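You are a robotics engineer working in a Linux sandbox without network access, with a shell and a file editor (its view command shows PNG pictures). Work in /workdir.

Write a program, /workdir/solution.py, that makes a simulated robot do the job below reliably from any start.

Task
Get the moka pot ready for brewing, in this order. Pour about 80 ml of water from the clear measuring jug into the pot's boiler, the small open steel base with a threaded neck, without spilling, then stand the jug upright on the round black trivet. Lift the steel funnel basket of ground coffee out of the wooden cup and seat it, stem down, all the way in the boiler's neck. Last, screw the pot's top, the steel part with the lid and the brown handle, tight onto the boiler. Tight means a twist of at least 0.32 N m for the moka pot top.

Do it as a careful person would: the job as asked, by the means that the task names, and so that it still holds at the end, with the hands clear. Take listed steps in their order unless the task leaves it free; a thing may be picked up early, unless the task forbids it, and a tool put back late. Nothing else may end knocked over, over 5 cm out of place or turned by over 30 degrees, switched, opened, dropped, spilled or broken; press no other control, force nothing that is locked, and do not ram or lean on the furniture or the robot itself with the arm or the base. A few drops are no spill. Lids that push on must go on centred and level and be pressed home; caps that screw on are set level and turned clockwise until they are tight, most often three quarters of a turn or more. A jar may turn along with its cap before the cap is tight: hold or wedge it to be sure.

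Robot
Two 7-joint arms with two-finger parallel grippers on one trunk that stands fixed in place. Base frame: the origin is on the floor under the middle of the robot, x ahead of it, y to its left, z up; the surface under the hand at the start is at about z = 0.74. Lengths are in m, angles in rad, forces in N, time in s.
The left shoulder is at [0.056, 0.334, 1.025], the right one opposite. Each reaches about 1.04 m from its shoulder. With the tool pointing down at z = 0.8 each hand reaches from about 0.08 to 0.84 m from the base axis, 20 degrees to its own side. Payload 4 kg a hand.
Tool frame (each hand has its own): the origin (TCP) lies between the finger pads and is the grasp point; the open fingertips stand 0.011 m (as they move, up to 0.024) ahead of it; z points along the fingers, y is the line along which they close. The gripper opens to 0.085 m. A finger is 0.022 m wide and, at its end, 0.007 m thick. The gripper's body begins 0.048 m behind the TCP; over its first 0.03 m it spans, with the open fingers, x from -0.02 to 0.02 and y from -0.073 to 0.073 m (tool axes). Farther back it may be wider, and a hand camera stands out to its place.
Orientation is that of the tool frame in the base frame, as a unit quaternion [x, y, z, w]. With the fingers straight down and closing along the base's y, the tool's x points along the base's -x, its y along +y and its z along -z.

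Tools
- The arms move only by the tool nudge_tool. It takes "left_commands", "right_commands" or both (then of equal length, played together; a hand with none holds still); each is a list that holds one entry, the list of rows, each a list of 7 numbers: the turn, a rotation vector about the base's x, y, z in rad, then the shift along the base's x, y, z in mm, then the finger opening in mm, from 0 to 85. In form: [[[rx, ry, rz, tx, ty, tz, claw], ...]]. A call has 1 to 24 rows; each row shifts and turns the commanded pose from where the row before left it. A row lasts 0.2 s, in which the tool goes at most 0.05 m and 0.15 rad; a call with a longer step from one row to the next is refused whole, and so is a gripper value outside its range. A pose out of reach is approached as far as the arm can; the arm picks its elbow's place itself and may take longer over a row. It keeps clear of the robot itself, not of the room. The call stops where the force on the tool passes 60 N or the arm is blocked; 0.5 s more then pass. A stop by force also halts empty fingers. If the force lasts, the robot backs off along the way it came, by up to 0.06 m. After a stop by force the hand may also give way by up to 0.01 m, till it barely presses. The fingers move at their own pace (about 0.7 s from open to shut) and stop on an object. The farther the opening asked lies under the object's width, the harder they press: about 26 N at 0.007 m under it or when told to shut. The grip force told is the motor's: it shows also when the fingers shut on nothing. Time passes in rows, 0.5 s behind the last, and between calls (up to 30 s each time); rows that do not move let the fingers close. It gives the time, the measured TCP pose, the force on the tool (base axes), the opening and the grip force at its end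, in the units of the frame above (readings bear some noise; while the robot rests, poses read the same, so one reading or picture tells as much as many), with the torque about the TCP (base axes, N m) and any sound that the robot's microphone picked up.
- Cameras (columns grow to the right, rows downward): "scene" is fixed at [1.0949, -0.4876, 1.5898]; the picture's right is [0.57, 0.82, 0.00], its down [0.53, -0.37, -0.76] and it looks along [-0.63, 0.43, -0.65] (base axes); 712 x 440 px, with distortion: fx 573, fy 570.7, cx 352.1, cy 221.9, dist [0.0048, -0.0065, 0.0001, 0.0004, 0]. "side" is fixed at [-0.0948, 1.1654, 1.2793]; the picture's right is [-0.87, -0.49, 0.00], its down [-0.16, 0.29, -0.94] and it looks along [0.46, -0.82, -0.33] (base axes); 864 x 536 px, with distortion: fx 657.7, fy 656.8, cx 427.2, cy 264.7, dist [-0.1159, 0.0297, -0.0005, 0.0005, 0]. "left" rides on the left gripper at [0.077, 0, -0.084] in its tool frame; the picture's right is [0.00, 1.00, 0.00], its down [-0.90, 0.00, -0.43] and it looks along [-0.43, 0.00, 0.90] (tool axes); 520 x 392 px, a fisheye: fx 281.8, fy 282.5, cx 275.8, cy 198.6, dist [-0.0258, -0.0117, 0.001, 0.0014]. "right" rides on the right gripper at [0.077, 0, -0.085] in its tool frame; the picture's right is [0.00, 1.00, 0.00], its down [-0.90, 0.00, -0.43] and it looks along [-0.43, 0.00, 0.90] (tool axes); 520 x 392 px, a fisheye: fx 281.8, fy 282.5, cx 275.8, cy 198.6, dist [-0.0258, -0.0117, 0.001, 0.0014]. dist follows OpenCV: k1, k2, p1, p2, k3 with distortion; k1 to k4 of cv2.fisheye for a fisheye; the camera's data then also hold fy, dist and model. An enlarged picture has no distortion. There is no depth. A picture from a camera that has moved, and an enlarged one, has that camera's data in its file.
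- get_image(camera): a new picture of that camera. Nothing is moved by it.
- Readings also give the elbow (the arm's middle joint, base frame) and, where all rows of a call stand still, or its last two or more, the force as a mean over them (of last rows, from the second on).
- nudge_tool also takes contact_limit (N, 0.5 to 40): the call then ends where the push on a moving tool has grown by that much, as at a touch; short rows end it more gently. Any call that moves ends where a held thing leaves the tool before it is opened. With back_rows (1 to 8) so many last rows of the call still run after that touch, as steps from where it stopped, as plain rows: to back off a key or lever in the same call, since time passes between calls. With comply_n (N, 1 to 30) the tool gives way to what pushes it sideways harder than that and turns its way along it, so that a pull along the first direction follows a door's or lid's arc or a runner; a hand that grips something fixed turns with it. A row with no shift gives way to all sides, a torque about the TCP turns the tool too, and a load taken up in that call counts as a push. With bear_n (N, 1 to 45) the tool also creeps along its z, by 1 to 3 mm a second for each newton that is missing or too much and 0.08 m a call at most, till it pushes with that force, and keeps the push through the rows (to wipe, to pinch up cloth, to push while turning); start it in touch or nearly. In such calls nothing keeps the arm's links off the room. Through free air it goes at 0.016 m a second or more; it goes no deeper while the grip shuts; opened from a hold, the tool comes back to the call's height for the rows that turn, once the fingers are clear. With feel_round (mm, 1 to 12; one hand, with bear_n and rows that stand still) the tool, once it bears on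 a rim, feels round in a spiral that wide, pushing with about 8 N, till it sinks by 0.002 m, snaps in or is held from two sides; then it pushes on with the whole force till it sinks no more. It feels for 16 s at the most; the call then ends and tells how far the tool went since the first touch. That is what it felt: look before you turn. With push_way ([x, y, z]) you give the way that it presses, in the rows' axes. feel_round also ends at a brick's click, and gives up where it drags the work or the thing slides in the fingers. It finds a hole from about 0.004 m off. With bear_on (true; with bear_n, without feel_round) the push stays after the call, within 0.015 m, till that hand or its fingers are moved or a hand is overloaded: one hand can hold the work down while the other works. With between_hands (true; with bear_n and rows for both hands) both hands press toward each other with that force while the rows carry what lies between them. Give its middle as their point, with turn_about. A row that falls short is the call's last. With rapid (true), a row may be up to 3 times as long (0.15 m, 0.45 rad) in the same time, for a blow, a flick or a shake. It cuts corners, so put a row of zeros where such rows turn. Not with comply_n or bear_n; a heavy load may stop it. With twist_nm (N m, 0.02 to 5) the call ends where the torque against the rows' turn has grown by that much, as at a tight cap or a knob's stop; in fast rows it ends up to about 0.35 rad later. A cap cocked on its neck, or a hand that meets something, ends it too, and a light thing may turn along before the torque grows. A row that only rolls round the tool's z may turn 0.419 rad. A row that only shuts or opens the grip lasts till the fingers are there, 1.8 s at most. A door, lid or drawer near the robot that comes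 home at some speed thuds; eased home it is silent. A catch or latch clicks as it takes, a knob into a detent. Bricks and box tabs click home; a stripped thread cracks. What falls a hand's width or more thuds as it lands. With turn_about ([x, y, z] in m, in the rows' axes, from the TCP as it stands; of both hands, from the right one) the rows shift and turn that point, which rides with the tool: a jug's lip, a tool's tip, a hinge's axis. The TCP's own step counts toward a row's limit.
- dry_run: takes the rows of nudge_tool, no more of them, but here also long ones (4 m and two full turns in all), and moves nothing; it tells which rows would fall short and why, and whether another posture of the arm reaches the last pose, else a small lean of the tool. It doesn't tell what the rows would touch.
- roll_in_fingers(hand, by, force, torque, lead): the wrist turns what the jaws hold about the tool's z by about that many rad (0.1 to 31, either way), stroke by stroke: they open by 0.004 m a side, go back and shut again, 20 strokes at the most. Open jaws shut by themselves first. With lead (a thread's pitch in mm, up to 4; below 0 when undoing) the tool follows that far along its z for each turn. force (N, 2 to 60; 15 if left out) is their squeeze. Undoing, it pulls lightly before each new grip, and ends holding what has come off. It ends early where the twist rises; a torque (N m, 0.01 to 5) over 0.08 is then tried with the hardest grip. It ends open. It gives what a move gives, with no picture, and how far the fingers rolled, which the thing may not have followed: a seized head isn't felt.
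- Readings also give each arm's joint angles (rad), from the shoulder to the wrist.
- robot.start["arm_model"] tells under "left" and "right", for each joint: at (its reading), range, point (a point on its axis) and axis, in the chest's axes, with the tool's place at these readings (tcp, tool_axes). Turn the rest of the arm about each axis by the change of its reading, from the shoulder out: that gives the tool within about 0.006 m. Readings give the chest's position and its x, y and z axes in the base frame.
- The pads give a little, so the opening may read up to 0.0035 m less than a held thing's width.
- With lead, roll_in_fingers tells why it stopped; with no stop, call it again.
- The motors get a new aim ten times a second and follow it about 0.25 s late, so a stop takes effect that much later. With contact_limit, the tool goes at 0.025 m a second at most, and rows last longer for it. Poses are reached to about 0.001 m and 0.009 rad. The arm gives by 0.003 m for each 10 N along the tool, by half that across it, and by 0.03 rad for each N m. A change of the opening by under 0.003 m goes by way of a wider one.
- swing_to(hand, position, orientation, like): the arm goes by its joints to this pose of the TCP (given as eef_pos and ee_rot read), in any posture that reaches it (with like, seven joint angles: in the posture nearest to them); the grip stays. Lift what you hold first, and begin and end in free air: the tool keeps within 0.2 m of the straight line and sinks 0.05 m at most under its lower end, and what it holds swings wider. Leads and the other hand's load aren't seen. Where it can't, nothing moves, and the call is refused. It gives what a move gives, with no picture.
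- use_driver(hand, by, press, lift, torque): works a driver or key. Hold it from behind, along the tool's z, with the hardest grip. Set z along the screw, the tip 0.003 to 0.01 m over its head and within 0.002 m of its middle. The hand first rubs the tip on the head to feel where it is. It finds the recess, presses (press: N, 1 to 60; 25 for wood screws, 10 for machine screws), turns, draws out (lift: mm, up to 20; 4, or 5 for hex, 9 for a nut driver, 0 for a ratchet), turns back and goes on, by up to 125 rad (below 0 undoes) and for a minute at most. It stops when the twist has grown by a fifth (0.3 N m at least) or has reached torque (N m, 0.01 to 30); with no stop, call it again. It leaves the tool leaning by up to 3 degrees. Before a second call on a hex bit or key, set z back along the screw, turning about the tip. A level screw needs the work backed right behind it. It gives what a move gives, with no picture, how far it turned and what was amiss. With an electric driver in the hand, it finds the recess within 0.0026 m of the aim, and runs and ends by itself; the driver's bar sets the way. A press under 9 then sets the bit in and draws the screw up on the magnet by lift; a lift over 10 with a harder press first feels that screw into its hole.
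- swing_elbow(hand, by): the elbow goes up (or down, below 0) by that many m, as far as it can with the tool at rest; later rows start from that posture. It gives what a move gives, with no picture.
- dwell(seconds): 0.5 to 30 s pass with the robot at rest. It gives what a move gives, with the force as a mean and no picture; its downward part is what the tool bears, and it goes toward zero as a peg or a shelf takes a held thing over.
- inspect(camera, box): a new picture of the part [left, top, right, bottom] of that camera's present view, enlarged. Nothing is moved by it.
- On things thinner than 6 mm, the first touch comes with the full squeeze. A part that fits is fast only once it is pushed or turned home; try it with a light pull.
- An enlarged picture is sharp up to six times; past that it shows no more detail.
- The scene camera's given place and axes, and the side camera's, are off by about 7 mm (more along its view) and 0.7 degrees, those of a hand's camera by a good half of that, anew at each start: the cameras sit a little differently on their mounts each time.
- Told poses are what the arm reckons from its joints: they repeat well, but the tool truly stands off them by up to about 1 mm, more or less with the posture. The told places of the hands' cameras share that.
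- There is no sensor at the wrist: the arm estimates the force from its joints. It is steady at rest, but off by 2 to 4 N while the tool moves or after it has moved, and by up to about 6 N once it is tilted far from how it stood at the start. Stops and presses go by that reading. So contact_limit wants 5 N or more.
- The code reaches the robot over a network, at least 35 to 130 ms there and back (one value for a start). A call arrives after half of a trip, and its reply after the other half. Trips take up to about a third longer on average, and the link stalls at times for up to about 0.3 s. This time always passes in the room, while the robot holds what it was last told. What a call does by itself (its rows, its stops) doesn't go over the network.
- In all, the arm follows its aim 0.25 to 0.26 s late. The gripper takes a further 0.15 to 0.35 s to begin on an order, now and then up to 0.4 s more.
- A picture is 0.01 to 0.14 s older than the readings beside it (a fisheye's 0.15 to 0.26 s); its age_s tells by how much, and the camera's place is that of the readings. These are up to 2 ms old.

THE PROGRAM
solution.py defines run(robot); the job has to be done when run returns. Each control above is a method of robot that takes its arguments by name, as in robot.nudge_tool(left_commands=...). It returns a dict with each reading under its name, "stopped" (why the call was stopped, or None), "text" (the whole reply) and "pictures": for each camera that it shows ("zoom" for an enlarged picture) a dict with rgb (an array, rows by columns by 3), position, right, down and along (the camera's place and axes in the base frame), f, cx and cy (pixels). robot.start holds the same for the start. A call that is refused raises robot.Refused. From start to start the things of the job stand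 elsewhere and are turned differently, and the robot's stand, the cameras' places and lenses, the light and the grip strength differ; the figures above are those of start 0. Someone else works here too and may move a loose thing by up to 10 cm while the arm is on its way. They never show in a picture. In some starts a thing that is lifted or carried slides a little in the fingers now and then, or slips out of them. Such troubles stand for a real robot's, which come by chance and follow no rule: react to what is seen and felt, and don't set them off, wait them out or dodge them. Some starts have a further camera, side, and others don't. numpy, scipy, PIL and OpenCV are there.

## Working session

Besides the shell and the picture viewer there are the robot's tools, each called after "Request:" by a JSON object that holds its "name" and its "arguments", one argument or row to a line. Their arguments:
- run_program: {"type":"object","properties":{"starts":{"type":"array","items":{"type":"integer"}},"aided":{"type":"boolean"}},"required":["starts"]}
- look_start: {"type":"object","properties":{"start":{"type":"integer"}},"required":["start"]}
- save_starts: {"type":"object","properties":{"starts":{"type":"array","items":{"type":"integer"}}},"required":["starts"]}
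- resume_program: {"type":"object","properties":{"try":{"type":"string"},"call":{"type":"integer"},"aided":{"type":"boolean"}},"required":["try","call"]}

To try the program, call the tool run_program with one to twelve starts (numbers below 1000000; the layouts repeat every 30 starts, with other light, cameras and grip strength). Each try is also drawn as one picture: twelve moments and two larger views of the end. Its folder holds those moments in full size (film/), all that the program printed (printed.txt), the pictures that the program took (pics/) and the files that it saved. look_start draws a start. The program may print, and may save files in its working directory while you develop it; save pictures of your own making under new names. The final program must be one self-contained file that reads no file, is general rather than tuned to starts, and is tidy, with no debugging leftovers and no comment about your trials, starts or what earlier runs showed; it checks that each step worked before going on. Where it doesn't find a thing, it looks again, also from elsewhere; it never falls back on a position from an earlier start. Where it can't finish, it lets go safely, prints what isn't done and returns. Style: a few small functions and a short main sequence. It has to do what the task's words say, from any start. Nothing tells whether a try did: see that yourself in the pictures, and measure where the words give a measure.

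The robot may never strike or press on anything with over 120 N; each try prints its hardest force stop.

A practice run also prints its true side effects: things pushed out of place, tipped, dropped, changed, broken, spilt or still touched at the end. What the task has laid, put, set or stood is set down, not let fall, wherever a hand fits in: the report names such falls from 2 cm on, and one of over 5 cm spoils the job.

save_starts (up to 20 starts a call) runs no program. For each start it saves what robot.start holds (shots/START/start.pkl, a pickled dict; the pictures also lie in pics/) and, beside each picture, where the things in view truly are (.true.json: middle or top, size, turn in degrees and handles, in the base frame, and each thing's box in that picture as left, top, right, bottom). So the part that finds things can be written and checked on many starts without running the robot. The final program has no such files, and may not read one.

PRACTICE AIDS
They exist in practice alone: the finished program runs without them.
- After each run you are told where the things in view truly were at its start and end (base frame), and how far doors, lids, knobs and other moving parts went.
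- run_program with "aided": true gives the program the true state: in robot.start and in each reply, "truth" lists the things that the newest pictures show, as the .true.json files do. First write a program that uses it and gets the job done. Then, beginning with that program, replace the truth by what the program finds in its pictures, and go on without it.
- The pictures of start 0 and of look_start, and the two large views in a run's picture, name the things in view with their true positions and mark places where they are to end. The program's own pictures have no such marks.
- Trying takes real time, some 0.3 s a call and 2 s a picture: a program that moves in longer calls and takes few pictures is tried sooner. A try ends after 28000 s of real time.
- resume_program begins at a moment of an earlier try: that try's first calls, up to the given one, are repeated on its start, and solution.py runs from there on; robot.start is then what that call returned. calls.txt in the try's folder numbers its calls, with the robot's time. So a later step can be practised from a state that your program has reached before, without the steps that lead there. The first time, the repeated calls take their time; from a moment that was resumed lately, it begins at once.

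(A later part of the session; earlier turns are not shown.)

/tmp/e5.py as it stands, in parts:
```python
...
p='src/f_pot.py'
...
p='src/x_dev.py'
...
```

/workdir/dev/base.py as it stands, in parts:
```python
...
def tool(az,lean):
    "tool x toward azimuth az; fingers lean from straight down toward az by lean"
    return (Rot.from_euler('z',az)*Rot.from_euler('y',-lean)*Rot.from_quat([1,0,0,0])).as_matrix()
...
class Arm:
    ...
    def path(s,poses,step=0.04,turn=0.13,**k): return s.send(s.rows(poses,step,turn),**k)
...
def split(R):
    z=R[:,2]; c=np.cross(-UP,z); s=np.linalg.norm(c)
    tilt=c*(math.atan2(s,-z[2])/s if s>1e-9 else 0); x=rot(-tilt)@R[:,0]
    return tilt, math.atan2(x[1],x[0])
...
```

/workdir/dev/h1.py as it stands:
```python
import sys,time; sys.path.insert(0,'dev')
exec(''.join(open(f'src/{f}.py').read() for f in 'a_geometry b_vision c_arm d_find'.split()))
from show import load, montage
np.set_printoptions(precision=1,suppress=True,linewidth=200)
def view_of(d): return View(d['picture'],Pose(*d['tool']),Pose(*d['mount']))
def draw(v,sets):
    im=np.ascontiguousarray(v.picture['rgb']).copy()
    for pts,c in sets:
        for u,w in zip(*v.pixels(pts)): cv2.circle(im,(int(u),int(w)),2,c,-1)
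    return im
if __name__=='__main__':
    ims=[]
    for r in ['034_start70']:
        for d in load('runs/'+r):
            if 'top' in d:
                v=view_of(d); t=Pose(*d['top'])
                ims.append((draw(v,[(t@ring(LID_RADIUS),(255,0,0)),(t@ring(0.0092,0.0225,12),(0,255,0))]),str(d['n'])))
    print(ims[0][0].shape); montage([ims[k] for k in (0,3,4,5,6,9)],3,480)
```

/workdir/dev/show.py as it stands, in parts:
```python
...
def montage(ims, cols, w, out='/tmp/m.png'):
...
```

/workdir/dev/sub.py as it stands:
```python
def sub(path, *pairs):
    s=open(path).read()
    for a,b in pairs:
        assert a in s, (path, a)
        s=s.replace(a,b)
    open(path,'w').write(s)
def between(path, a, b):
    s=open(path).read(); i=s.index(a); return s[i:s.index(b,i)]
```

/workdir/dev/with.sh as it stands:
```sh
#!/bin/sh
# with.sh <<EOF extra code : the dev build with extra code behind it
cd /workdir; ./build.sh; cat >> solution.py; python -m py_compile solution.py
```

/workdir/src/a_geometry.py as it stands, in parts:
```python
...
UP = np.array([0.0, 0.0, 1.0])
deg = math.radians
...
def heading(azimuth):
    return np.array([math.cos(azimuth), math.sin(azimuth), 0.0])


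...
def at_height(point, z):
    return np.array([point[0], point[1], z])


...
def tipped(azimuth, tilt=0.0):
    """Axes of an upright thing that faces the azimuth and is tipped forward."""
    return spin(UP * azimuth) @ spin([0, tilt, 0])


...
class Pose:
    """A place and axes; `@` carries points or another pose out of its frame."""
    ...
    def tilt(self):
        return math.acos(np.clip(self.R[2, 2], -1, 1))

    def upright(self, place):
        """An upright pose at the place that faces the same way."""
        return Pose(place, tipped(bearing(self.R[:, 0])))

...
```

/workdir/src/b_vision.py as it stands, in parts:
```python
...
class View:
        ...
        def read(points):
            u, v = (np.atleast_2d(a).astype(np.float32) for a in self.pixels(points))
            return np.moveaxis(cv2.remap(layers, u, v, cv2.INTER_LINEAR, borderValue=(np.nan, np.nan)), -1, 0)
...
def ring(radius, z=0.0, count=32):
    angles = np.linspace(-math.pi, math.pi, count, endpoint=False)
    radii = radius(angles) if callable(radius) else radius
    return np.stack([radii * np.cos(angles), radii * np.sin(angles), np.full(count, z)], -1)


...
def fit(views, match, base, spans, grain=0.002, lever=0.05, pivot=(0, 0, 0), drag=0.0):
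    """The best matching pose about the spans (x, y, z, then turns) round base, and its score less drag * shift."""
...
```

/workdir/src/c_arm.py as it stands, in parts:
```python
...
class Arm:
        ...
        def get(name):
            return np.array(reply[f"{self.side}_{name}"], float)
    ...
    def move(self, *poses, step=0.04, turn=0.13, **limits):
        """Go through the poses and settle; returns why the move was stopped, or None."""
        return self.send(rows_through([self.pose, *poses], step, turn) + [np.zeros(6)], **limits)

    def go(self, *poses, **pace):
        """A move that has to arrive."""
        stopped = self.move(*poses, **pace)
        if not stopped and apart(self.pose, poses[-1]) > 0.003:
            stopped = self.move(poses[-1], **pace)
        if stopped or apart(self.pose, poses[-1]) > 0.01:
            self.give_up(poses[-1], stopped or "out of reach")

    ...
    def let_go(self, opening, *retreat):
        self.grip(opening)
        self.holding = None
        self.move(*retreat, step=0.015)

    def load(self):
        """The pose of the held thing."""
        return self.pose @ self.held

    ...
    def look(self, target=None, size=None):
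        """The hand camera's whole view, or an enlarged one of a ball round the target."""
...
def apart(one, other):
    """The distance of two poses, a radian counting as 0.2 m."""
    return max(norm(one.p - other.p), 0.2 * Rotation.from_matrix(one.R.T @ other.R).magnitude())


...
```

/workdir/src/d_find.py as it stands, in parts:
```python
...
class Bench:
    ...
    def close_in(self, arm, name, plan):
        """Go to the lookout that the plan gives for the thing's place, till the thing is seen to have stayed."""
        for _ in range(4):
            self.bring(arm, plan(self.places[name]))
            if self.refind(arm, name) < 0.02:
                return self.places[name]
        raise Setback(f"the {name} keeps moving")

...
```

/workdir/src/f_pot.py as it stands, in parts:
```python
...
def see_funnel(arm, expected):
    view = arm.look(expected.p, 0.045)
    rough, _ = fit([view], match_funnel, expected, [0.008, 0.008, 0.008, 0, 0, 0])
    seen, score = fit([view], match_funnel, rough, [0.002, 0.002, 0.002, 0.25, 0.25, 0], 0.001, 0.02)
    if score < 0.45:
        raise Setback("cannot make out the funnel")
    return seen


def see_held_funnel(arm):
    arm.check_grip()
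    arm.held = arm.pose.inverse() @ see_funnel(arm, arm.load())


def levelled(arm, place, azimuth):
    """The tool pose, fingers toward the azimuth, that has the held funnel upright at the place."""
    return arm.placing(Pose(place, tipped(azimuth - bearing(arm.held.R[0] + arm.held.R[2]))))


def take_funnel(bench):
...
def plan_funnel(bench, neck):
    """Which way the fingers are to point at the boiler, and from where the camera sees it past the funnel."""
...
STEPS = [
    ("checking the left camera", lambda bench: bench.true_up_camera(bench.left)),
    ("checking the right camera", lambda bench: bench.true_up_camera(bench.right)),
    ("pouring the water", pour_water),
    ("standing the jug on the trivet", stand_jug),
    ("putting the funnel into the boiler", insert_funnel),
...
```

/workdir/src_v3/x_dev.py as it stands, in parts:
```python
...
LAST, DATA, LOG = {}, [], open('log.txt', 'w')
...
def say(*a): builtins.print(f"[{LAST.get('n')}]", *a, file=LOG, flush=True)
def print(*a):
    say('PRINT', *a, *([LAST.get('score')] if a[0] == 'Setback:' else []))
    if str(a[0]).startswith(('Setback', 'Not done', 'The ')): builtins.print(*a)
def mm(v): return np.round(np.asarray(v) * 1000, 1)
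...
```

Request:
{"name": "run_program", "arguments": {
  "starts": [304,305,308,311,307],
  "aided": true
}}

```text
start 304: the program ran to its end; ended at 273 s after 123 calls; force stops 0; side effects: none; picture: runs/037_start304/film.png
truly, at the start (base frame, m): measuring jug middle [0.378, -0.146, 0.812], turned 171.0 degrees; moka boiler middle [0.32, 0.078, 0.771], turned 41.0 degrees; trivet top [0.317, 0.404, 0.754], turned 149.0 degrees; coffee funnel basket middle [0.742, 0.104, 0.8], turned -33.0 degrees; moka boiler neck top [0.318, 0.076, 0.746], turned 168.0 degrees; moka pot lid middle [0.53, -0.15, 0.836], turned to -0.0 degrees (shut 0.0, open 112.0); moka pot top middle [0.53, -0.131, 0.787], turned -90.0 degrees; steel measuring spoon middle [0.537, -0.332, 0.743], turned 75.0 degrees; jar lid middle [0.731, 0.208, 0.863], turned 8.0 degrees; trivet middle [0.317, 0.404, 0.747], turned 149.0 degrees; tall tumbler middle [0.71, -0.31, 0.798], turned -90.0 degrees; coffee bean jar middle [0.731, 0.208, 0.805], turned 8.0 degrees
truly, at the end (base frame, m): measuring jug middle [0.378, -0.146, 0.812], turned 171.0 degrees; moka boiler middle [0.32, 0.078, 0.771], turned 41.0 degrees; trivet top [0.317, 0.404, 0.754], turned 149.0 degrees; coffee funnel basket middle [0.742, 0.106, 0.792], turned -41.0 degrees; moka boiler neck top [0.318, 0.076, 0.746], turned 168.0 degrees; frother switch middle [0.525, -0.56, 0.769], slid to 0.0 (shut 0.0, open 0.008)
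truly, parts that move: moka pot lid turns from 0 (shut) to 112 (open) degrees: -0 at the start, -0 to -0 on the way, -0 at the end; frother switch slides from 0 (shut) to 8 (open) mm: 0 at the start, 0 to 0 on the way, 0 at the end; mill crank turns from 0 (shut) to 360 (open) degrees: -0 at the start, -0 to -0 on the way, -0 at the end
Setback: the right hand does not get where it should (stopped in row 8 (right hand): the held thing left the tool; the commanded pose is now the measured one)
Setback: could not find the funnel
Setback: could not find the funnel
Setback: could not find the funnel
Not done: probe

start 305: the program ran to its end; ended at 340 s after 179 calls; force stops 0; side effects: spilled 13 ml or g; moka basket was dropped, not set down; something was spilt; picture: runs/037_start305/film.png
truly, at the start (base frame, m): measuring jug middle [0.32, -0.549, 0.812], turned 177.0 degrees; moka boiler middle [0.428, 0.003, 0.771], turned -12.0 degrees; trivet top [0.362, 0.47, 0.754], turned -165.0 degrees; coffee funnel basket middle [0.742, 0.054, 0.8], turned -33.0 degrees; moka boiler neck top [0.425, 0.004, 0.746], turned 114.0 degrees; moka pot lid middle [0.53, -0.2, 0.836], turned to -0.0 degrees (shut 0.0, open 112.0); moka pot top middle [0.53, -0.181, 0.787], turned -90.0 degrees; jar lid middle [0.731, 0.158, 0.863], turned 8.0 degrees; steel measuring spoon middle [0.537, -0.382, 0.743], turned 75.0 degrees; coffee bean jar middle [0.731, 0.158, 0.805], turned 8.0 degrees
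truly, at the end (base frame, m): measuring jug middle [0.32, -0.549, 0.812], turned 177.0 degrees; moka boiler middle [0.429, -0.002, 0.771], turned -13.0 degrees; trivet top [0.362, 0.47, 0.754], turned -165.0 degrees; coffee funnel basket middle [0.443, -0.11, 0.759], turned -18.0 degrees; moka boiler neck top [0.426, -0.002, 0.746], turned 114.0 degrees; frother switch middle [0.525, -0.61, 0.769], slid to 0.0 (shut 0.0, open 0.008); trivet middle [0.362, 0.47, 0.747], turned -165.0 degrees
truly, parts that move: moka pot lid turns from 0 (shut) to 112 (open) degrees: -0 at the start, -0 to -0 on the way, -0 at the end; frother switch slides from 0 (shut) to 8 (open) mm: 0 at the start, 0 to 0 on the way, 0 at the end; mill crank turns from 0 (shut) to 360 (open) degrees: -0 at the start, -0 to -0 on the way, -0 at the end
Setback: cannot make out the funnel
Setback: lost sight of the boiler
Setback: could not find the funnel
Setback: could not find the funnel
Setback: could not find the funnel
Not done: probe

start 308: the program ran to its end; ended at 364 s after 181 calls; force stops 0; side effects: spilled 9 ml or g; something was spilt; picture: runs/037_start308/film.png
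truly, at the start (base frame, m): measuring jug middle [0.366, -0.209, 0.812], turned 141.0 degrees; moka boiler middle [0.307, -0.035, 0.771], turned -111.0 degrees; trivet top [0.352, 0.29, 0.754], turned 34.0 degrees; coffee funnel basket middle [0.742, 0.154, 0.8], turned -33.0 degrees; moka boiler neck top [0.308, -0.032, 0.746], turned 16.0 degrees; moka pot lid middle [0.53, -0.1, 0.836], turned to -0.0 degrees (shut 0.0, open 112.0); trivet middle [0.352, 0.29, 0.747], turned 34.0 degrees; moka pot top middle [0.53, -0.081, 0.787], turned -90.0 degrees; jar lid middle [0.731, 0.258, 0.863], turned 8.0 degrees; steel measuring spoon middle [0.537, -0.282, 0.743], turned 75.0 degrees; coffee bean jar middle [0.731, 0.258, 0.805], turned 8.0 degrees; tall tumbler middle [0.71, -0.26, 0.798], turned -90.0 degrees; wooden grounds cup middle [0.737, 0.151, 0.778], turned -70.0 degrees
truly, at the end (base frame, m): measuring jug middle [0.349, -0.212, 0.812], turned 154.0 degrees; moka boiler middle [0.312, -0.038, 0.771], turned -111.0 degrees; trivet top [0.352, 0.29, 0.754], turned 34.0 degrees; coffee funnel basket middle [0.411, -0.102, 0.759], turned 53.0 degrees; moka boiler neck top [0.314, -0.035, 0.746], turned 16.0 degrees
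truly, parts that move: moka pot lid turns from 0 (shut) to 112 (open) degrees: -0 at the start, -0 to -0 on the way, -0 at the end; mill crank turns from 0 (shut) to 360 (open) degrees: -0 at the start, -0 to -0 on the way, -0 at the end; frother switch slides from 0 (shut) to 8 (open) mm: 0 at the start, 0 to 0 on the way, 0 at the end
Setback: cannot make out the funnel
Setback: the right hand does not get where it should (out of reach)
Setback: lost sight of the funnel
Setback: could not find the funnel
Setback: could not find the funnel
Setback: could not find the funnel
Not done: probe

start 311: the program ran to its end; ended at 372 s after 210 calls; force stops 0; side effects: spilled 4 ml or g; moka boiler was pushed out of place; something was spilt; picture: runs/037_start311/film.png
truly, at the start (base frame, m): measuring jug middle [0.373, -0.131, 0.812], turned 150.0 degrees; moka boiler middle [0.317, 0.103, 0.771], turned -133.0 degrees; trivet top [0.421, 0.473, 0.754], turned 8.0 degrees; coffee funnel basket middle [0.792, 0.104, 0.8], turned -33.0 degrees; moka boiler neck top [0.319, 0.105, 0.746], turned -6.0 degrees; moka pot lid middle [0.58, -0.15, 0.836], turned to -0.0 degrees (shut 0.0, open 112.0); moka pot top middle [0.58, -0.131, 0.787], turned -90.0 degrees; trivet middle [0.421, 0.473, 0.747], turned 8.0 degrees; jar lid middle [0.781, 0.208, 0.863], turned 8.0 degrees; steel measuring spoon middle [0.587, -0.332, 0.743], turned 75.0 degrees; coffee bean jar middle [0.781, 0.208, 0.805], turned 8.0 degrees
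truly, at the end (base frame, m): measuring jug middle [0.373, -0.131, 0.812], turned 150.0 degrees; moka boiler middle [0.407, 0.194, 0.771], turned -127.0 degrees; trivet top [0.421, 0.473, 0.754], turned 8.0 degrees; coffee funnel basket middle [0.787, 0.108, 0.792], turned -6.0 degrees; moka boiler neck top [0.409, 0.196, 0.746], turned 0.0 degrees
truly, parts that move: moka pot lid turns from 0 (shut) to 112 (open) degrees: -0 at the start, -0 to -0 on the way, -0 at the end; mill crank turns from 0 (shut) to 360 (open) degrees: -0 at the start, -0 to -0 on the way, -0 at the end
Setback: cannot make out the funnel
Setback: the right hand does not get where it should (the way is out of reach)
Setback: lost sight of the funnel
Setback: could not find the funnel
Setback: could not find the funnel
Setback: could not find the funnel
Not done: probe

start 307: the program ran to its end; ended at 322 s after 162 calls; force stops 0; side effects: none; picture: runs/037_start307/film.png
truly, at the start (base frame, m): measuring jug middle [0.375, -0.312, 0.812], turned -68.0 degrees; moka boiler middle [0.316, -0.03, 0.771], turned 18.0 degrees; trivet top [0.506, 0.445, 0.754], turned 86.0 degrees; coffee funnel basket middle [0.792, 0.054, 0.8], turned -33.0 degrees; moka boiler neck top [0.313, -0.031, 0.746], turned 145.0 degrees; moka pot lid middle [0.58, -0.2, 0.836], turned to -0.0 degrees (shut 0.0, open 112.0); moka pot top middle [0.58, -0.181, 0.787], turned -90.0 degrees; jar lid middle [0.781, 0.158, 0.863], turned 8.0 degrees; trivet middle [0.506, 0.445, 0.747], turned 86.0 degrees; coffee bean jar middle [0.781, 0.158, 0.805], turned 8.0 degrees
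truly, at the end (base frame, m): measuring jug middle [0.375, -0.312, 0.812], turned -68.0 degrees; moka boiler middle [0.32, -0.035, 0.771], turned 19.0 degrees; trivet top [0.506, 0.445, 0.754], turned 86.0 degrees; coffee funnel basket middle [0.783, 0.047, 0.792], turned -36.0 degrees; moka boiler neck top [0.317, -0.036, 0.746], turned 145.0 degrees
truly, parts that move: moka pot lid turns from 0 (shut) to 112 (open) degrees: -0 at the start, -0 to -0 on the way, -0 at the end; mill crank turns from 0 (shut) to 360 (open) degrees: -0 at the start, -0 to -0 on the way, -0 at the end
Setback: cannot make out the funnel
Setback: lost sight of the funnel
Setback: could not find the funnel
Setback: could not find the funnel
Setback: could not find the funnel
Not done: probe
```

```bash
cd /workdir; for s in 304 305 308 311 307; do echo == $s; grep "PROBE\|PRINT\|STOPPED.*left the\|MOVED" runs/037_start$s/log.txt | cut -c1-170 | head -16; done; grep -n "funnel" runs/037_start304/log.txt | head -20 | cut -c1-170
```

```text
== 304
[44]   ! STOPPED right nudge_tool stopped in row 8 (right hand): the held thing left the tool
[44] PRINT Setback: the right hand does not get where it should (stopped in row 8 (right hand): the held thing left the tool; the commanded pose is now the measured one) 
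[69] PRINT Setback: could not find the funnel None
[93] PRINT Setback: could not find the funnel None
[117] PRINT Setback: could not find the funnel None
[123] PRINT Not done: probe
== 305
[61] PRINT Setback: cannot make out the funnel [0.6, 0.38, 0.45]
[90]   ! STOPPED right nudge_tool stopped in row 9 (right hand): the held thing left the tool
[100] PRINT Setback: lost sight of the boiler None
[125] PRINT Setback: could not find the funnel None
[150] PRINT Setback: could not find the funnel None
[173] PRINT Setback: could not find the funnel None
[179] PRINT Not done: probe
== 308
[52] MOVED measuring jug [0.366, -0.209, 0.812] 141.0 [0.351, -0.209, 0.812] 155.0 0
[60] PRINT Setback: cannot make out the funnel [0.54, 0.32, 0.39]
[89] PRINT Setback: the right hand does not get where it should (out of reach) None
[105] PRINT Setback: lost sight of the funnel None
[129] PRINT Setback: could not find the funnel None
[152] PRINT Setback: could not find the funnel None
[175] PRINT Setback: could not find the funnel None
[181] PRINT Not done: probe
== 311
[61] PROBE (0, 0) rel [-0.3 -0.1 21.1] 0.58 free after [ 3.2  0.2 10.6] tilt [12.6  2.6] F [ 2. -2.  0.]
[69] PROBE (1, 0) rel [ 1.4 -0.9 21.3] 0.68 free after [ 1.3 -1.2 14.4] tilt [-0.5 -0.3] F [ 2. -1.  2.]
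[77] PROBE (2, 0) rel [ 1.7 -0.3 20.7] 0.7 free after [ 2.2  0.2 13.5] tilt [-0.3 -0.2] F [ 0.  0. -0.]
[85] PROBE (3, 0) rel [ 2.4 -0.1 21. ] 0.69 free after [ 2.2 -0.3 13.7] tilt [ 0.1 -0.5] F [ 2. -2.  1.]
[93] PRINT Setback: cannot make out the funnel [0.72, 0.36, 0.36]
[98] MOVED moka boiler [0.327, 0.097, 0.771] -133.0 [0.407, 0.194, 0.771] -127.0 0
[119] PRINT Setback: the right hand does not get where it should (the way is out of reach) None
[134] PRINT Setback: lost sight of the funnel None
[158] PRINT Setback: could not find the funnel None
[181] PRINT Setback: could not find the funnel None
[204] PRINT Setback: could not find the funnel None
[210] PRINT Not done: probe
== 307
[59] MOVED moka boiler [0.316, -0.03, 0.771] 18.0 [0.32, -0.035, 0.771] 19.0 0
[60] PRINT Setback: cannot make out the funnel [0.7, 0.31, 0.37]
[85] PRINT Setback: lost sight of the funnel None
[110] PRINT Setback: could not find the funnel None
[133] PRINT Setback: could not find the funnel None
[156] PRINT Setback: could not find the funnel None
[162] PRINT Not done: probe
8:[12] confirm l funnel True [0.55, 0.89] err [ 1.6 -1.6 -0. ] -1 [0.749 0.105]
22:[36] confirm r funnel True [0.52, 0.87] err [-0.9 -0.2 -0. ] 0 [0.746 0.107]
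25:[41] sure funnel 0.83 [ 0.5  0.2 -0.1]
32:[56] confirm l funnel False [0.25, 0.32] err [-29. -21.   8.]  [0.718 0.088]
38:[67] confirm r funnel False [0.21, 0.3] err [-25. -23.   8.]  [0.722 0.086]
41:[69] PRINT Setback: could not find the funnel None
45:[80] confirm l funnel False [0.25, 0.34] err [-29. -21.   8.]  [0.718 0.088]
51:[91] confirm r funnel False [0.21, 0.31] err [-29. -23.   8.]  [0.718 0.086]
54:[93] PRINT Setback: could not find the funnel None
58:[104] confirm l funnel False [0.26, 0.34] err [-29. -21.   8.]  [0.718 0.088]
64:[115] confirm r funnel False [0.21, 0.28] err [-29. -23.   8.]  [0.718 0.086]
67:[117] PRINT Setback: could not find the funnel None
```

```bash
cd /workdir; cat > dev/pic.py <<'EOF'
from h1 import *
ims=[]
for a in sys.argv[3:]:
    r,ns=a.split(':'); ns=[int(n) for n in ns.split(',')]
    for d in load('runs/'+r):
        if d['n'] in ns:
            t=d['truth'].get('coffee funnel basket',{})
            ims.append((d['picture']['rgb'],f"{r[-3:]}:{d['n']} {t.get('tilt')} {t.get('centre')}"))
montage(ims,int(sys.argv[1]),int(sys.argv[2]))
EOF
python dev/pic.py 4 400 037_start305:58,59,61 037_start307:60 037_start308:60 037_start311:61,91,93; for s in 305 307 308; do grep "^\[5[3-9]\|^\[6[0-1]" runs/037_start$s/log.txt | cut -c1-150; done;  grep "^\[8[5-9]\|^\[9[0-9]" runs/037_start311/log.txt | cut -c1-150
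```

```text
[54]   at [ 0.3 -0.3 41.8] [-2.  0.  2.] [-0.2  -0.02 -0.2 ] 0.0548
[55] funnel in hand 0.85 [-2.4 -0.4 15.1] [ 0.935  0.092 -0.342] tilt 0.4 true 1 err [ 1.1  0.3 -1.9]
[58] funnel in hand 0.85 [-2.4 -0.5 15. ] [ 0.935  0.092 -0.342] tilt 0.4 true 1 err [ 0.8  0.7 -1.9]
[60]   ! STOPPED right nudge_tool stopped in row 11 (right hand): touch
[60]   at [ 0.  -0.1 16.9] [-1.  1.  6.] [-0.63 -0.05 -0.06] 0.0548
[61] PRINT Setback: cannot make out the funnel [0.6, 0.38, 0.45]
[53]   at [-0.2  0.5 42.5] [0. 0. 0.] [ 0.04 -0.14  0.09] 0.0547
[54] funnel in hand 0.82 [-2.3  0.8 14.2] [ 0.937  0.082 -0.338] tilt 0.4 true 1 err [ 1.5  0.8 -0. ]
[57] funnel in hand 0.83 [-2.8  0.8 15.1] [ 0.933  0.084 -0.351] tilt 1.0 true 0 err [ 0.8  1.2 -1.1]
[59] MOVED moka boiler [0.316, -0.03, 0.771] 18.0 [0.32, -0.035, 0.771] 19.0 0
[59]   ! STOPPED right nudge_tool stopped in row 11 (right hand): touch
[59]   at [-0.2 -0.1 18.4] [ 0.  1. -0.] [ 0.03 -0.19  0.02] 0.0547
[60] PRINT Setback: cannot make out the funnel [0.7, 0.31, 0.37]
[53]   at [-0.3  0.1 41.4] [ 3. -2. -0.] [-0.07  0.03 -0.27] 0.0549
[54] funnel in hand 0.86 [-0.6  0.6 13.8] [ 0.935  0.096 -0.343] tilt 0.5 true 1 err [0.8 0.8 1.5]
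[57] funnel in hand 0.85 [-1.2  0.7 14. ] [ 0.937  0.092 -0.338] tilt 0.1 true 1 err [0.6 1.1 1.2]
[59]   ! STOPPED right nudge_tool stopped in row 11 (right hand): touch
[59]   at [ 3.5 -1.3 18.5] [ 2. -1.  0.] [-0.07  0.02 -0.26] 0.0549
[60] PRINT Setback: cannot make out the funnel [0.54, 0.32, 0.39]
[85] funnel in hand 0.81 [-2.8 -0.6 15. ] [ 0.992  0.085 -0.097] tilt 0.5 true 1 err [-0.8  0.3 -0.8]
[85] PROBE (3, 0) rel [ 2.4 -0.1 21. ] 0.69 free after [ 2.2 -0.3 13.7] tilt [ 0.1 -0.5] F [ 2. -2.  1.]
[87] funnel in hand 0.83 [-3.  -0.6 15.2] [ 0.992  0.085 -0.097] tilt 0.3 true 1 err [-1.  -0.5 -1.3]
[90] funnel in hand 0.82 [-2.8 -0.8 15.1] [ 0.992  0.085 -0.097] tilt 0.3 true 1 err [-0.7 -0.6 -1.7]
[92]   at [ 6.5 -3.7 14.7] [-0.  1.  1.] [-0.16 -0.07 -0.39] 0.0548
[93] PRINT Setback: cannot make out the funnel [0.72, 0.36, 0.36]
[98] MOVED moka boiler [0.327, 0.097, 0.771] -133.0 [0.407, 0.194, 0.771] -127.0 0
[99] carry r [1.05 0.45] [0.79  0.095 0.905] strain 0.44 [ 0.3  1.1  0.   1.3  1.  -0.8 -0.7] [ 0.2  1.1 -0.3  1.3  1.1 -0.6 -0.5] t 152.4
```

View /tmp/m.png

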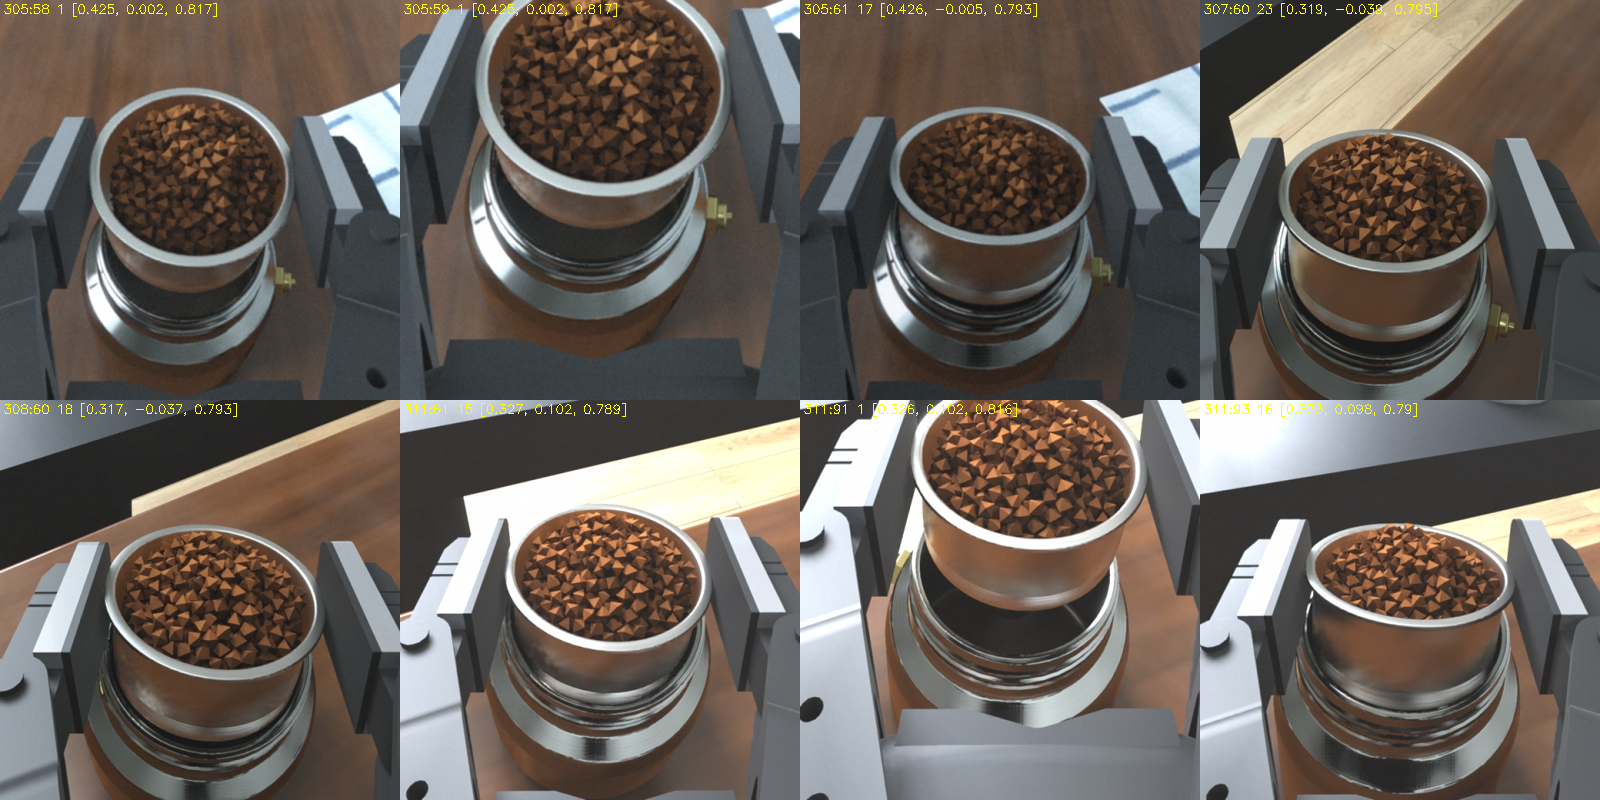

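```bash
cd /workdir; cat > dev/f2.py <<'EOF'
from h1 import *
import glob
exec(open('src/e_jug.py').read()); exec(open('src/f_pot.py').read())
np.set_printoptions(precision=1)
def wide(view,e):
    rough,_=fit([view],match_funnel,e,[0.006,0.006,0.006,0.5,0.5,0],0.003,0.02)
    return fit([view],match_funnel,rough,[0.002,0.002,0.002,0.1,0.1,0],0.001,0.02)
def old(view,e):
    rough,_=fit([view],match_funnel,e,[0.008,0.008,0.008,0,0,0])
    return fit([view],match_funnel,rough,[0.002,0.002,0.002,0.25,0.25,0],0.001,0.02)
ims=[];T=np.zeros(2)
for r in sorted(glob.glob('runs/037*')+glob.glob('runs/036*')):
    for d in load(r):
        if 'see_funnel' in d.get('tag',[]) and 'coffee funnel basket' in d['truth']:
            v=view_of(d); t=d['truth']['coffee funnel basket']
            if 'see_held_funnel' in d['tag']: e=v.tool@Pose(*d['held'])
            else: e=Pose(at_height(d['truth']['moka boiler neck']['top'],0.8035))
            line=f"{r[-7:]} {d['n']:3d} true {t['tilt']:3.0f}"; res=[]
            for k,f in enumerate((old,wide)):
                t0=time.time(); p,s=f(v,e); T[k]+=time.time()-t0; res.append((p,s))
                line+=f" | {s:.2f} tilt {math.degrees(p.tilt()):4.1f} {(p@[0,0,-0.029]-t['centre'])*1000}"
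            if min(res[0][1],res[1][1])<0.72 or apart(res[0][0].upright(res[0][0].p),res[0][0].upright(res[1][0].p))>0.001:
                print(line); ims.append((draw(v,[(p@ring(0.0259),(255,0,0))]),r[-3:]+':'+str(d['n'])))
print(T); montage(ims[:15],5,320)
EOF
python dev/f2.py
```

```text
tart305 198 true   0 | 0.85 tilt  1.5 [ 0.9 -0.6 -0.1] | 0.84 tilt 42.5 [ 4.3 16.8  6.6]
tart307 184 true   0 | 0.87 tilt  1.1 [ 0.6 -0.9  0.3] | 0.85 tilt 38.7 [-1.5 15.1  5.9]
tart308 214 true  20 | 0.82 tilt 27.4 [8.1 3.2 2.6] | 0.81 tilt 19.2 [ 2.1 -0.6  0.9]
tart308 222 true  29 | 0.85 tilt 21.3 [-8.  -5.  -0.3] | 0.87 tilt 27.8 [ 0.9 -0.8  1.3]
tart308 230 true  34 | 0.88 tilt 24.8 [-14.6  -8.8   0.3] | 0.89 tilt 33.7 [ 0.7 -0.7  2.1]
tart308 238 true  35 | 0.87 tilt 24.5 [-14.5  -9.4  -1.1] | 0.88 tilt 34.7 [ 0.7 -0.6  0.8]
tart308 246 true  36 | 0.88 tilt 28.0 [-16.1  -8.3  -0.8] | 0.89 tilt 35.5 [ 0.  -0.3  0.8]
tart305  61 true  17 | 0.45 tilt  4.6 [-0.3 -4.4  3.5] | 0.80 tilt 17.2 [ 0.4  0.2 -2.1]
tart305  64 true  17 | 0.45 tilt  4.6 [-0.3 -4.4  3.5] | 0.80 tilt 17.0 [ 0.5  0.3 -2.2]
tart307  60 true  23 | 0.37 tilt 17.2 [ 2.1 -1.9  1.3] | 0.76 tilt 22.5 [ 1.1  0.2 -1.5]
tart307  63 true  23 | 0.37 tilt 17.2 [ 2.  -1.7  1.5] | 0.76 tilt 22.7 [ 1.1  0.3 -0.9]
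tart308  60 true  18 | 0.39 tilt  9.9 [ 2.8 -0.7  3.6] | 0.78 tilt 17.6 [0.6 0.8 0.1]
tart308  63 true  18 | 0.41 tilt 10.8 [ 3.9 -1.7  5.4] | 0.78 tilt 17.3 [0.3 0.9 0. ]
tart311  61 true  15 | 0.51 tilt 13.0 [-3.5  1.2 -5.1] | 0.74 tilt 14.4 [-0.3 -0.9 -1. ]
tart311  93 true  16 | 0.36 tilt  0.5 [ 5.1 -4.8  2.7] | 0.70 tilt 15.5 [-1.  -0.4 -1.4]
tart311  96 true  16 | 0.36 tilt  1.8 [ 5.  -5.7  2.6] | 0.70 tilt 15.2 [-1.6 -0.3 -2. ]
[23.8 34.2]
```

View /tmp/m.png

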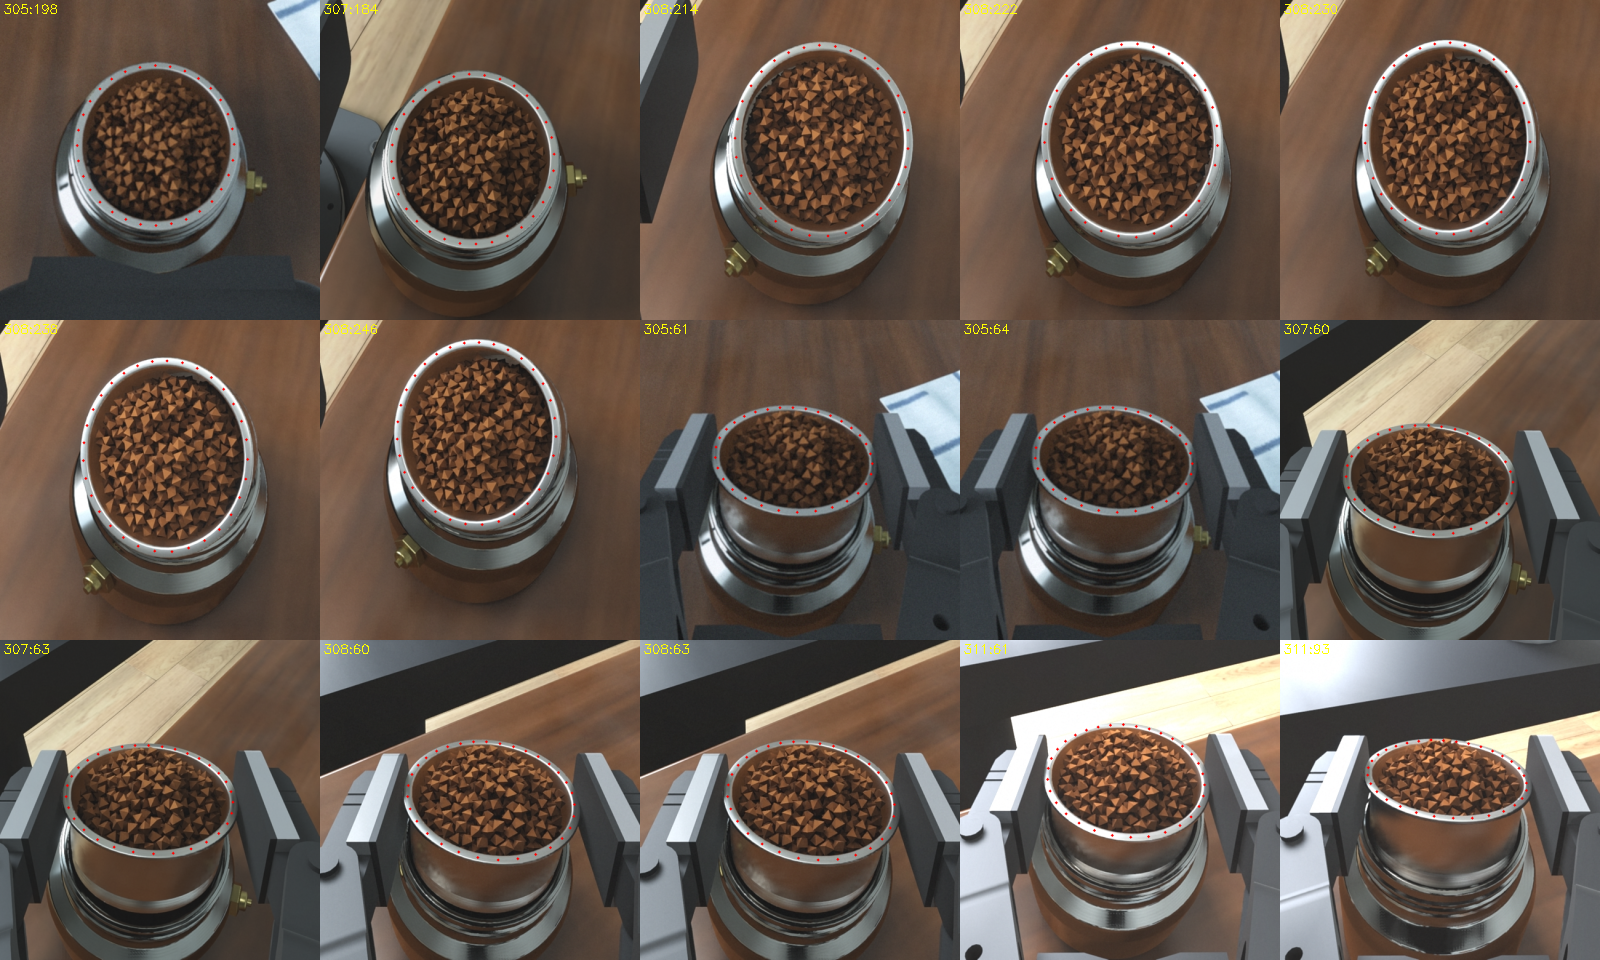

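```bash
cd /workdir; python - <<'EOF'
import sys; sys.path.insert(0,'dev')
from sub import *
sub('src/f_pot.py',
("""    rough, _ = fit([view], match_funnel, expected, [0.008, 0.008, 0.008, 0, 0, 0])
    seen, score = fit([view], match_funnel, rough, [0.002, 0.002, 0.002, 0.25, 0.25, 0], 0.001, 0.02)
""","""    rough, _ = fit([view], match_funnel, expected, [0.006, 0.006, 0.006, 0.5, 0.5, 0], 0.003, 0.02)
    seen, score = fit([view], match_funnel, rough, [0.002, 0.002, 0.002, 0.1, 0.1, 0], 0.001, 0.02)
"""))
EOF
dev/with.sh <<'EOF'
def probe(bench):
    arm = bench.right
    if LAST.get('probed'): return
    LAST['probed'] = 1
    take_funnel(bench)
    neck = bench.close_in(arm, "boiler", lambda neck: plan_funnel(bench, neck)[1])
    azimuth = plan_funnel(bench, neck)[0]; B = tipped(azimuth)
    see_held_funnel(arm)
    arm.go(levelled(arm, neck.p + UP * 0.075, azimuth), step=0.02)
    arm.go(levelled(arm, neck.p + UP * 0.042, azimuth), step=0.005, contact_limit=10)
    first = neck
    for dx, dy in [(2,0),(0,0),(4,0),(2,1.5),(2,-1.5),(-1,0),(5,0),(2,0)]:
        see_held_funnel(arm)
        view = arm.look(neck.p, 0.045)
        neck, sc = fit([view], partial(match_neck, arc=slice(15, 34)), Pose(neck.p, tipped(azimuth + math.pi)), [0.005, 0.005, 0, 0, 0, 0], 0.001)
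        aim = neck.p + B @ [dx / 1000, dy / 1000, 0]
        arm.go(levelled(arm, aim + UP * 0.027, azimuth), step=0.005)
        way = [levelled(arm, aim + UP * lift + 0.002 * heading(0.8 * k), azimuth) for k, lift in enumerate(np.linspace(0.024, 0.017, 44))]
        st = arm.move(*way, levelled(arm, aim + UP * 0.017, azimuth), contact_limit=12)
        see_held_funnel(arm); g = arm.load()
        line = [(dx, dy), 'moved', mm((neck.p - first.p) @ B)[:2], round(sc, 2), 'stop' if st else 'free', mm((g.p - neck.p) @ B), 'tilt', (g.R[:, 2] @ B * 57.3)[:2].round(1)]
        if g.tilt() < deg(6):
            st = arm.move(arm.pose + UP * (neck.p[2] + 0.013 - g.p[2]), step=0.002, contact_limit=10)
            see_held_funnel(arm); g = arm.load()
            line += ['THEN', 'stop' if st else 'free', mm((g.p - neck.p) @ B), 'tilt', (g.R[:, 2] @ B * 57.3)[:2].round(1)]
        say('PROBE', *line)
        arm.go(arm.pose + UP * 0.012, levelled(arm, neck.p + UP * 0.042, azimuth), step=0.005)
    arm.move(levelled(arm, neck.p + B @ [0.002, 0, 0.013], azimuth), step=0.003, contact_limit=10)
    arm.let_go(66, arm.pose + UP * 0.06)
STEPS[4:] = [('probe', probe)]
EOF
```

```text
(no output)
```

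Request:
{"name": "run_program", "arguments": {
  "starts": [301,303,308,311,306],
  "aided": true
}}

```text
start 301: the program ran to its end; ended at 432 s after 268 calls; force stops 0; side effects: none; picture: runs/038_start301/film.png
truly, at the start (base frame, m): measuring jug middle [0.395, -0.369, 0.812], turned -100.0 degrees; moka boiler middle [0.35, -0.203, 0.771], turned 118.0 degrees; trivet top [0.346, 0.363, 0.754], turned -147.0 degrees; coffee funnel basket middle [0.792, 0.054, 0.8], turned -33.0 degrees; moka boiler neck top [0.352, -0.206, 0.746], turned -116.0 degrees; steel measuring spoon middle [0.587, -0.383, 0.743], turned 75.0 degrees; moka pot lid middle [0.58, -0.2, 0.836], turned to -0.0 degrees (shut 0.0, open 112.0); teaspoon middle [0.645, -0.49, 0.747], turned -80.0 degrees; frother switch middle [0.575, -0.61, 0.769], slid to 0.0 (shut 0.0, open 0.008); battery milk frother middle [0.575, -0.599, 0.753], turned -90.0 degrees; espresso cup middle [0.73, -0.47, 0.768], turned -120.0 degrees; moka pot top middle [0.58, -0.181, 0.787], turned -90.0 degrees; tall tumbler middle [0.76, -0.36, 0.798], turned -90.0 degrees; steel milk jug middle [0.76, -0.6, 0.795], turned -130.0 degrees; frother whisk middle [0.575, -0.73, 0.753], turned to -0.0 degrees (shut 0.0, open 360.0); trivet middle [0.346, 0.363, 0.747], turned -147.0 degrees
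truly, at the end (base frame, m): measuring jug middle [0.346, 0.348, 0.827], turned -100.0 degrees; moka boiler middle [0.339, -0.207, 0.771], turned 180.0 degrees; trivet top [0.346, 0.363, 0.754], turned -147.0 degrees; coffee funnel basket middle [0.343, -0.207, 0.775], turned -18.0 degrees; moka boiler neck top [0.342, -0.207, 0.746], turned -54.0 degrees
truly, parts that move: moka pot lid turns from 0 (shut) to 112 (open) degrees: -0 at the start, -0 to -0 on the way, -0 at the end; frother switch slides from 0 (shut) to 8 (open) mm: 0 at the start, 0 to 0 on the way, 0 at the end; frother whisk turns from 0 (shut) to 360 (open) degrees: -0 at the start, -0 to -0 on the way, -0 at the end; mill crank turns from 0 (shut) to 360 (open) degrees: -0 at the start, -0 to -0 on the way, -0 at the end
The boiler holds about 80 ml of water.
Setback: the trivet seems to have been moved
The moka pot is ready.

start 303: the program ran to its end; ended at 421 s after 261 calls; force stops 0; side effects: none; picture: runs/038_start303/film.png
truly, at the start (base frame, m): measuring jug middle [0.355, -0.287, 0.812], turned -89.0 degrees; moka boiler middle [0.393, 0.151, 0.771], turned -171.0 degrees; trivet top [0.296, 0.363, 0.754], turned -95.0 degrees; coffee funnel basket middle [0.742, 0.154, 0.8], turned -33.0 degrees; moka boiler neck top [0.396, 0.152, 0.746], turned -45.0 degrees; moka pot lid middle [0.53, -0.1, 0.836], turned to -0.0 degrees (shut 0.0, open 112.0); moka pot top middle [0.53, -0.081, 0.787], turned -90.0 degrees; steel measuring spoon middle [0.537, -0.282, 0.743], turned 75.0 degrees; trivet middle [0.296, 0.363, 0.747], turned -95.0 degrees; tall tumbler middle [0.71, -0.26, 0.798], turned -90.0 degrees; jar lid middle [0.731, 0.258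, 0.863], turned 8.0 degrees
truly, at the end (base frame, m): measuring jug middle [0.296, 0.346, 0.827], turned -85.0 degrees; moka boiler middle [0.392, 0.141, 0.771], turned -157.0 degrees; trivet top [0.296, 0.363, 0.754], turned -95.0 degrees; coffee funnel basket middle [0.395, 0.142, 0.775], turned 0.0 degrees; moka boiler neck top [0.395, 0.142, 0.746], turned -31.0 degrees
truly, parts that move: moka pot lid turns from 0 (shut) to 112 (open) degrees: -0 at the start, -0 to -0 on the way, -0 at the end; frother switch slides from 0 (shut) to 8 (open) mm: 0 at the start, 0 to 0 on the way, 0 at the end; frother whisk turns from 0 (shut) to 360 (open) degrees: -0 at the start, -0 to -0 on the way, -0 at the end; mill crank turns from 0 (shut) to 360 (open) degrees: -0 at the start, -0 to -0 on the way, -0 at the end
The boiler holds about 77 ml of water.
The moka pot is ready.

start 308: the program ran to its end; ended at 422 s after 247 calls; force stops 0; side effects: none; picture: runs/038_start308/film.png
truly, at the start (base frame, m): measuring jug middle [0.366, -0.209, 0.812], turned 141.0 degrees; moka boiler middle [0.307, -0.035, 0.771], turned -111.0 degrees; trivet top [0.352, 0.29, 0.754], turned 34.0 degrees; coffee funnel basket middle [0.742, 0.154, 0.8], turned -33.0 degrees; moka boiler neck top [0.308, -0.032, 0.746], turned 16.0 degrees; moka pot lid middle [0.53, -0.1, 0.836], turned to -0.0 degrees (shut 0.0, open 112.0); trivet middle [0.352, 0.29, 0.747], turned 34.0 degrees; moka pot top middle [0.53, -0.081, 0.787], turned -90.0 degrees; jar lid middle [0.731, 0.258, 0.863], turned 8.0 degrees; steel measuring spoon middle [0.537, -0.282, 0.743], turned 75.0 degrees; coffee bean jar middle [0.731, 0.258, 0.805], turned 8.0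 degrees; tall tumbler middle [0.71, -0.26, 0.798], turned -90.0 degrees; wooden grounds cup middle [0.737, 0.151, 0.778], turned -70.0 degrees
truly, at the end (base frame, m): measuring jug middle [0.354, 0.275, 0.827], turned -80.0 degrees; moka boiler middle [0.31, -0.049, 0.771], turned -46.0 degrees; trivet top [0.352, 0.29, 0.754], turned 34.0 degrees; coffee funnel basket middle [0.307, -0.043, 0.791], turned 17.0 degrees; moka boiler neck top [0.308, -0.046, 0.746], turned 80.0 degrees
truly, parts that move: moka pot lid turns from 0 (shut) to 112 (open) degrees: -0 at the start, -0 to -0 on the way, -0 at the end; frother switch slides from 0 (shut) to 8 (open) mm: 0 at the start, 0 to 0 on the way, 0 at the end; frother whisk turns from 0 (shut) to 360 (open) degrees: -0 at the start, -0 to -0 on the way, -0 at the end; mill crank turns from 0 (shut) to 360 (open) degrees: -0 at the start, -0 to -0 on the way, -0 at the end
The boiler holds about 80 ml of water.
The moka pot is ready.

start 311: the program ran to its end; ended at 408 s after 260 calls; force stops 0; side effects: none; picture: runs/038_start311/film.png
truly, at the start (base frame, m): measuring jug middle [0.373, -0.131, 0.812], turned 150.0 degrees; moka boiler middle [0.317, 0.103, 0.771], turned -133.0 degrees; trivet top [0.421, 0.473, 0.754], turned 8.0 degrees; coffee funnel basket middle [0.792, 0.104, 0.8], turned -33.0 degrees; moka boiler neck top [0.319, 0.105, 0.746], turned -6.0 degrees; moka pot lid middle [0.58, -0.15, 0.836], turned to -0.0 degrees (shut 0.0, open 112.0); moka pot top middle [0.58, -0.131, 0.787], turned -90.0 degrees; trivet middle [0.421, 0.473, 0.747], turned 8.0 degrees; jar lid middle [0.781, 0.208, 0.863], turned 8.0 degrees; steel measuring spoon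 middle [0.587, -0.332, 0.743], turned 75.0 degrees; coffee bean jar middle [0.781, 0.208, 0.805], turned 8.0 degrees
truly, at the end (base frame, m): measuring jug middle [0.417, 0.46, 0.827], turned -115.0 degrees; moka boiler middle [0.321, 0.083, 0.771], turned -69.0 degrees; trivet top [0.421, 0.473, 0.754], turned 8.0 degrees; coffee funnel basket middle [0.315, 0.09, 0.794], turned 23.0 degrees; moka boiler neck top [0.32, 0.086, 0.746], turned 57.0 degrees
truly, parts that move: moka pot lid turns from 0 (shut) to 112 (open) degrees: -0 at the start, -0 to -0 on the way, -0 at the end; mill crank turns from 0 (shut) to 360 (open) degrees: -0 at the start, -0 to -0 on the way, -0 at the end
The boiler holds about 86 ml of water.
The moka pot is ready.

start 306: the program ran to its end; ended at 445 s after 264 calls; force stops 0; side effects: none; picture: runs/038_start306/film.png
truly, at the start (base frame, m): measuring jug middle [0.409, -0.455, 0.812], turned -24.0 degrees; moka boiler middle [0.379, -0.085, 0.771], turned 106.0 degrees; trivet top [0.418, 0.17, 0.754], turned 85.0 degrees; coffee funnel basket middle [0.792, 0.104, 0.8], turned -33.0 degrees; moka boiler neck top [0.38, -0.088, 0.746], turned -127.0 degrees; trivet middle [0.418, 0.17, 0.747], turned 85.0 degrees; moka pot lid middle [0.58, -0.15, 0.836], turned to -0.0 degrees (shut 0.0, open 112.0); moka pot top middle [0.58, -0.131, 0.787], turned -90.0 degrees; steel measuring spoon middle [0.587, -0.333, 0.743], turned 75.0 degrees; jar lid middle [0.781, 0.208, 0.863], turned 8.0 degrees; frother switch middle [0.575, -0.56, 0.769], slid to 0.0 (shut 0.0, open 0.008); teaspoon middle [0.645, -0.44, 0.747], turned -80.0 degrees; battery milk frother middle [0.575, -0.549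, 0.753], turned -90.0 degrees
truly, at the end (base frame, m): measuring jug middle [0.418, 0.155, 0.827], turned -90.0 degrees; moka boiler middle [0.366, -0.099, 0.771], turned 168.0 degrees; trivet top [0.418, 0.17, 0.754], turned 85.0 degrees; coffee funnel basket middle [0.37, -0.096, 0.793], turned -20.0 degrees; moka boiler neck top [0.37, -0.1, 0.746], turned -66.0 degrees
truly, parts that move: moka pot lid turns from 0 (shut) to 112 (open) degrees: -0 at the start, -0 to -0 on the way, -0 at the end; frother switch slides from 0 (shut) to 8 (open) mm: 0 at the start, 0 to 0 on the way, 0 at the end; frother whisk turns from 0 (shut) to 360 (open) degrees: -0 at the start, -0 to -0 on the way, -0 at the end; hot plate dial turns from -170 (shut) to 0 (open) degrees: -170 at the start, -170 to -170 on the way, -170 at the end; mill crank turns from 0 (shut) to 360 (open) degrees: -0 at the start, -0 to -0 on the way, -0 at the end
The boiler holds about 83 ml of water.
Setback: the trivet seems to have been moved
The moka pot is ready.
```

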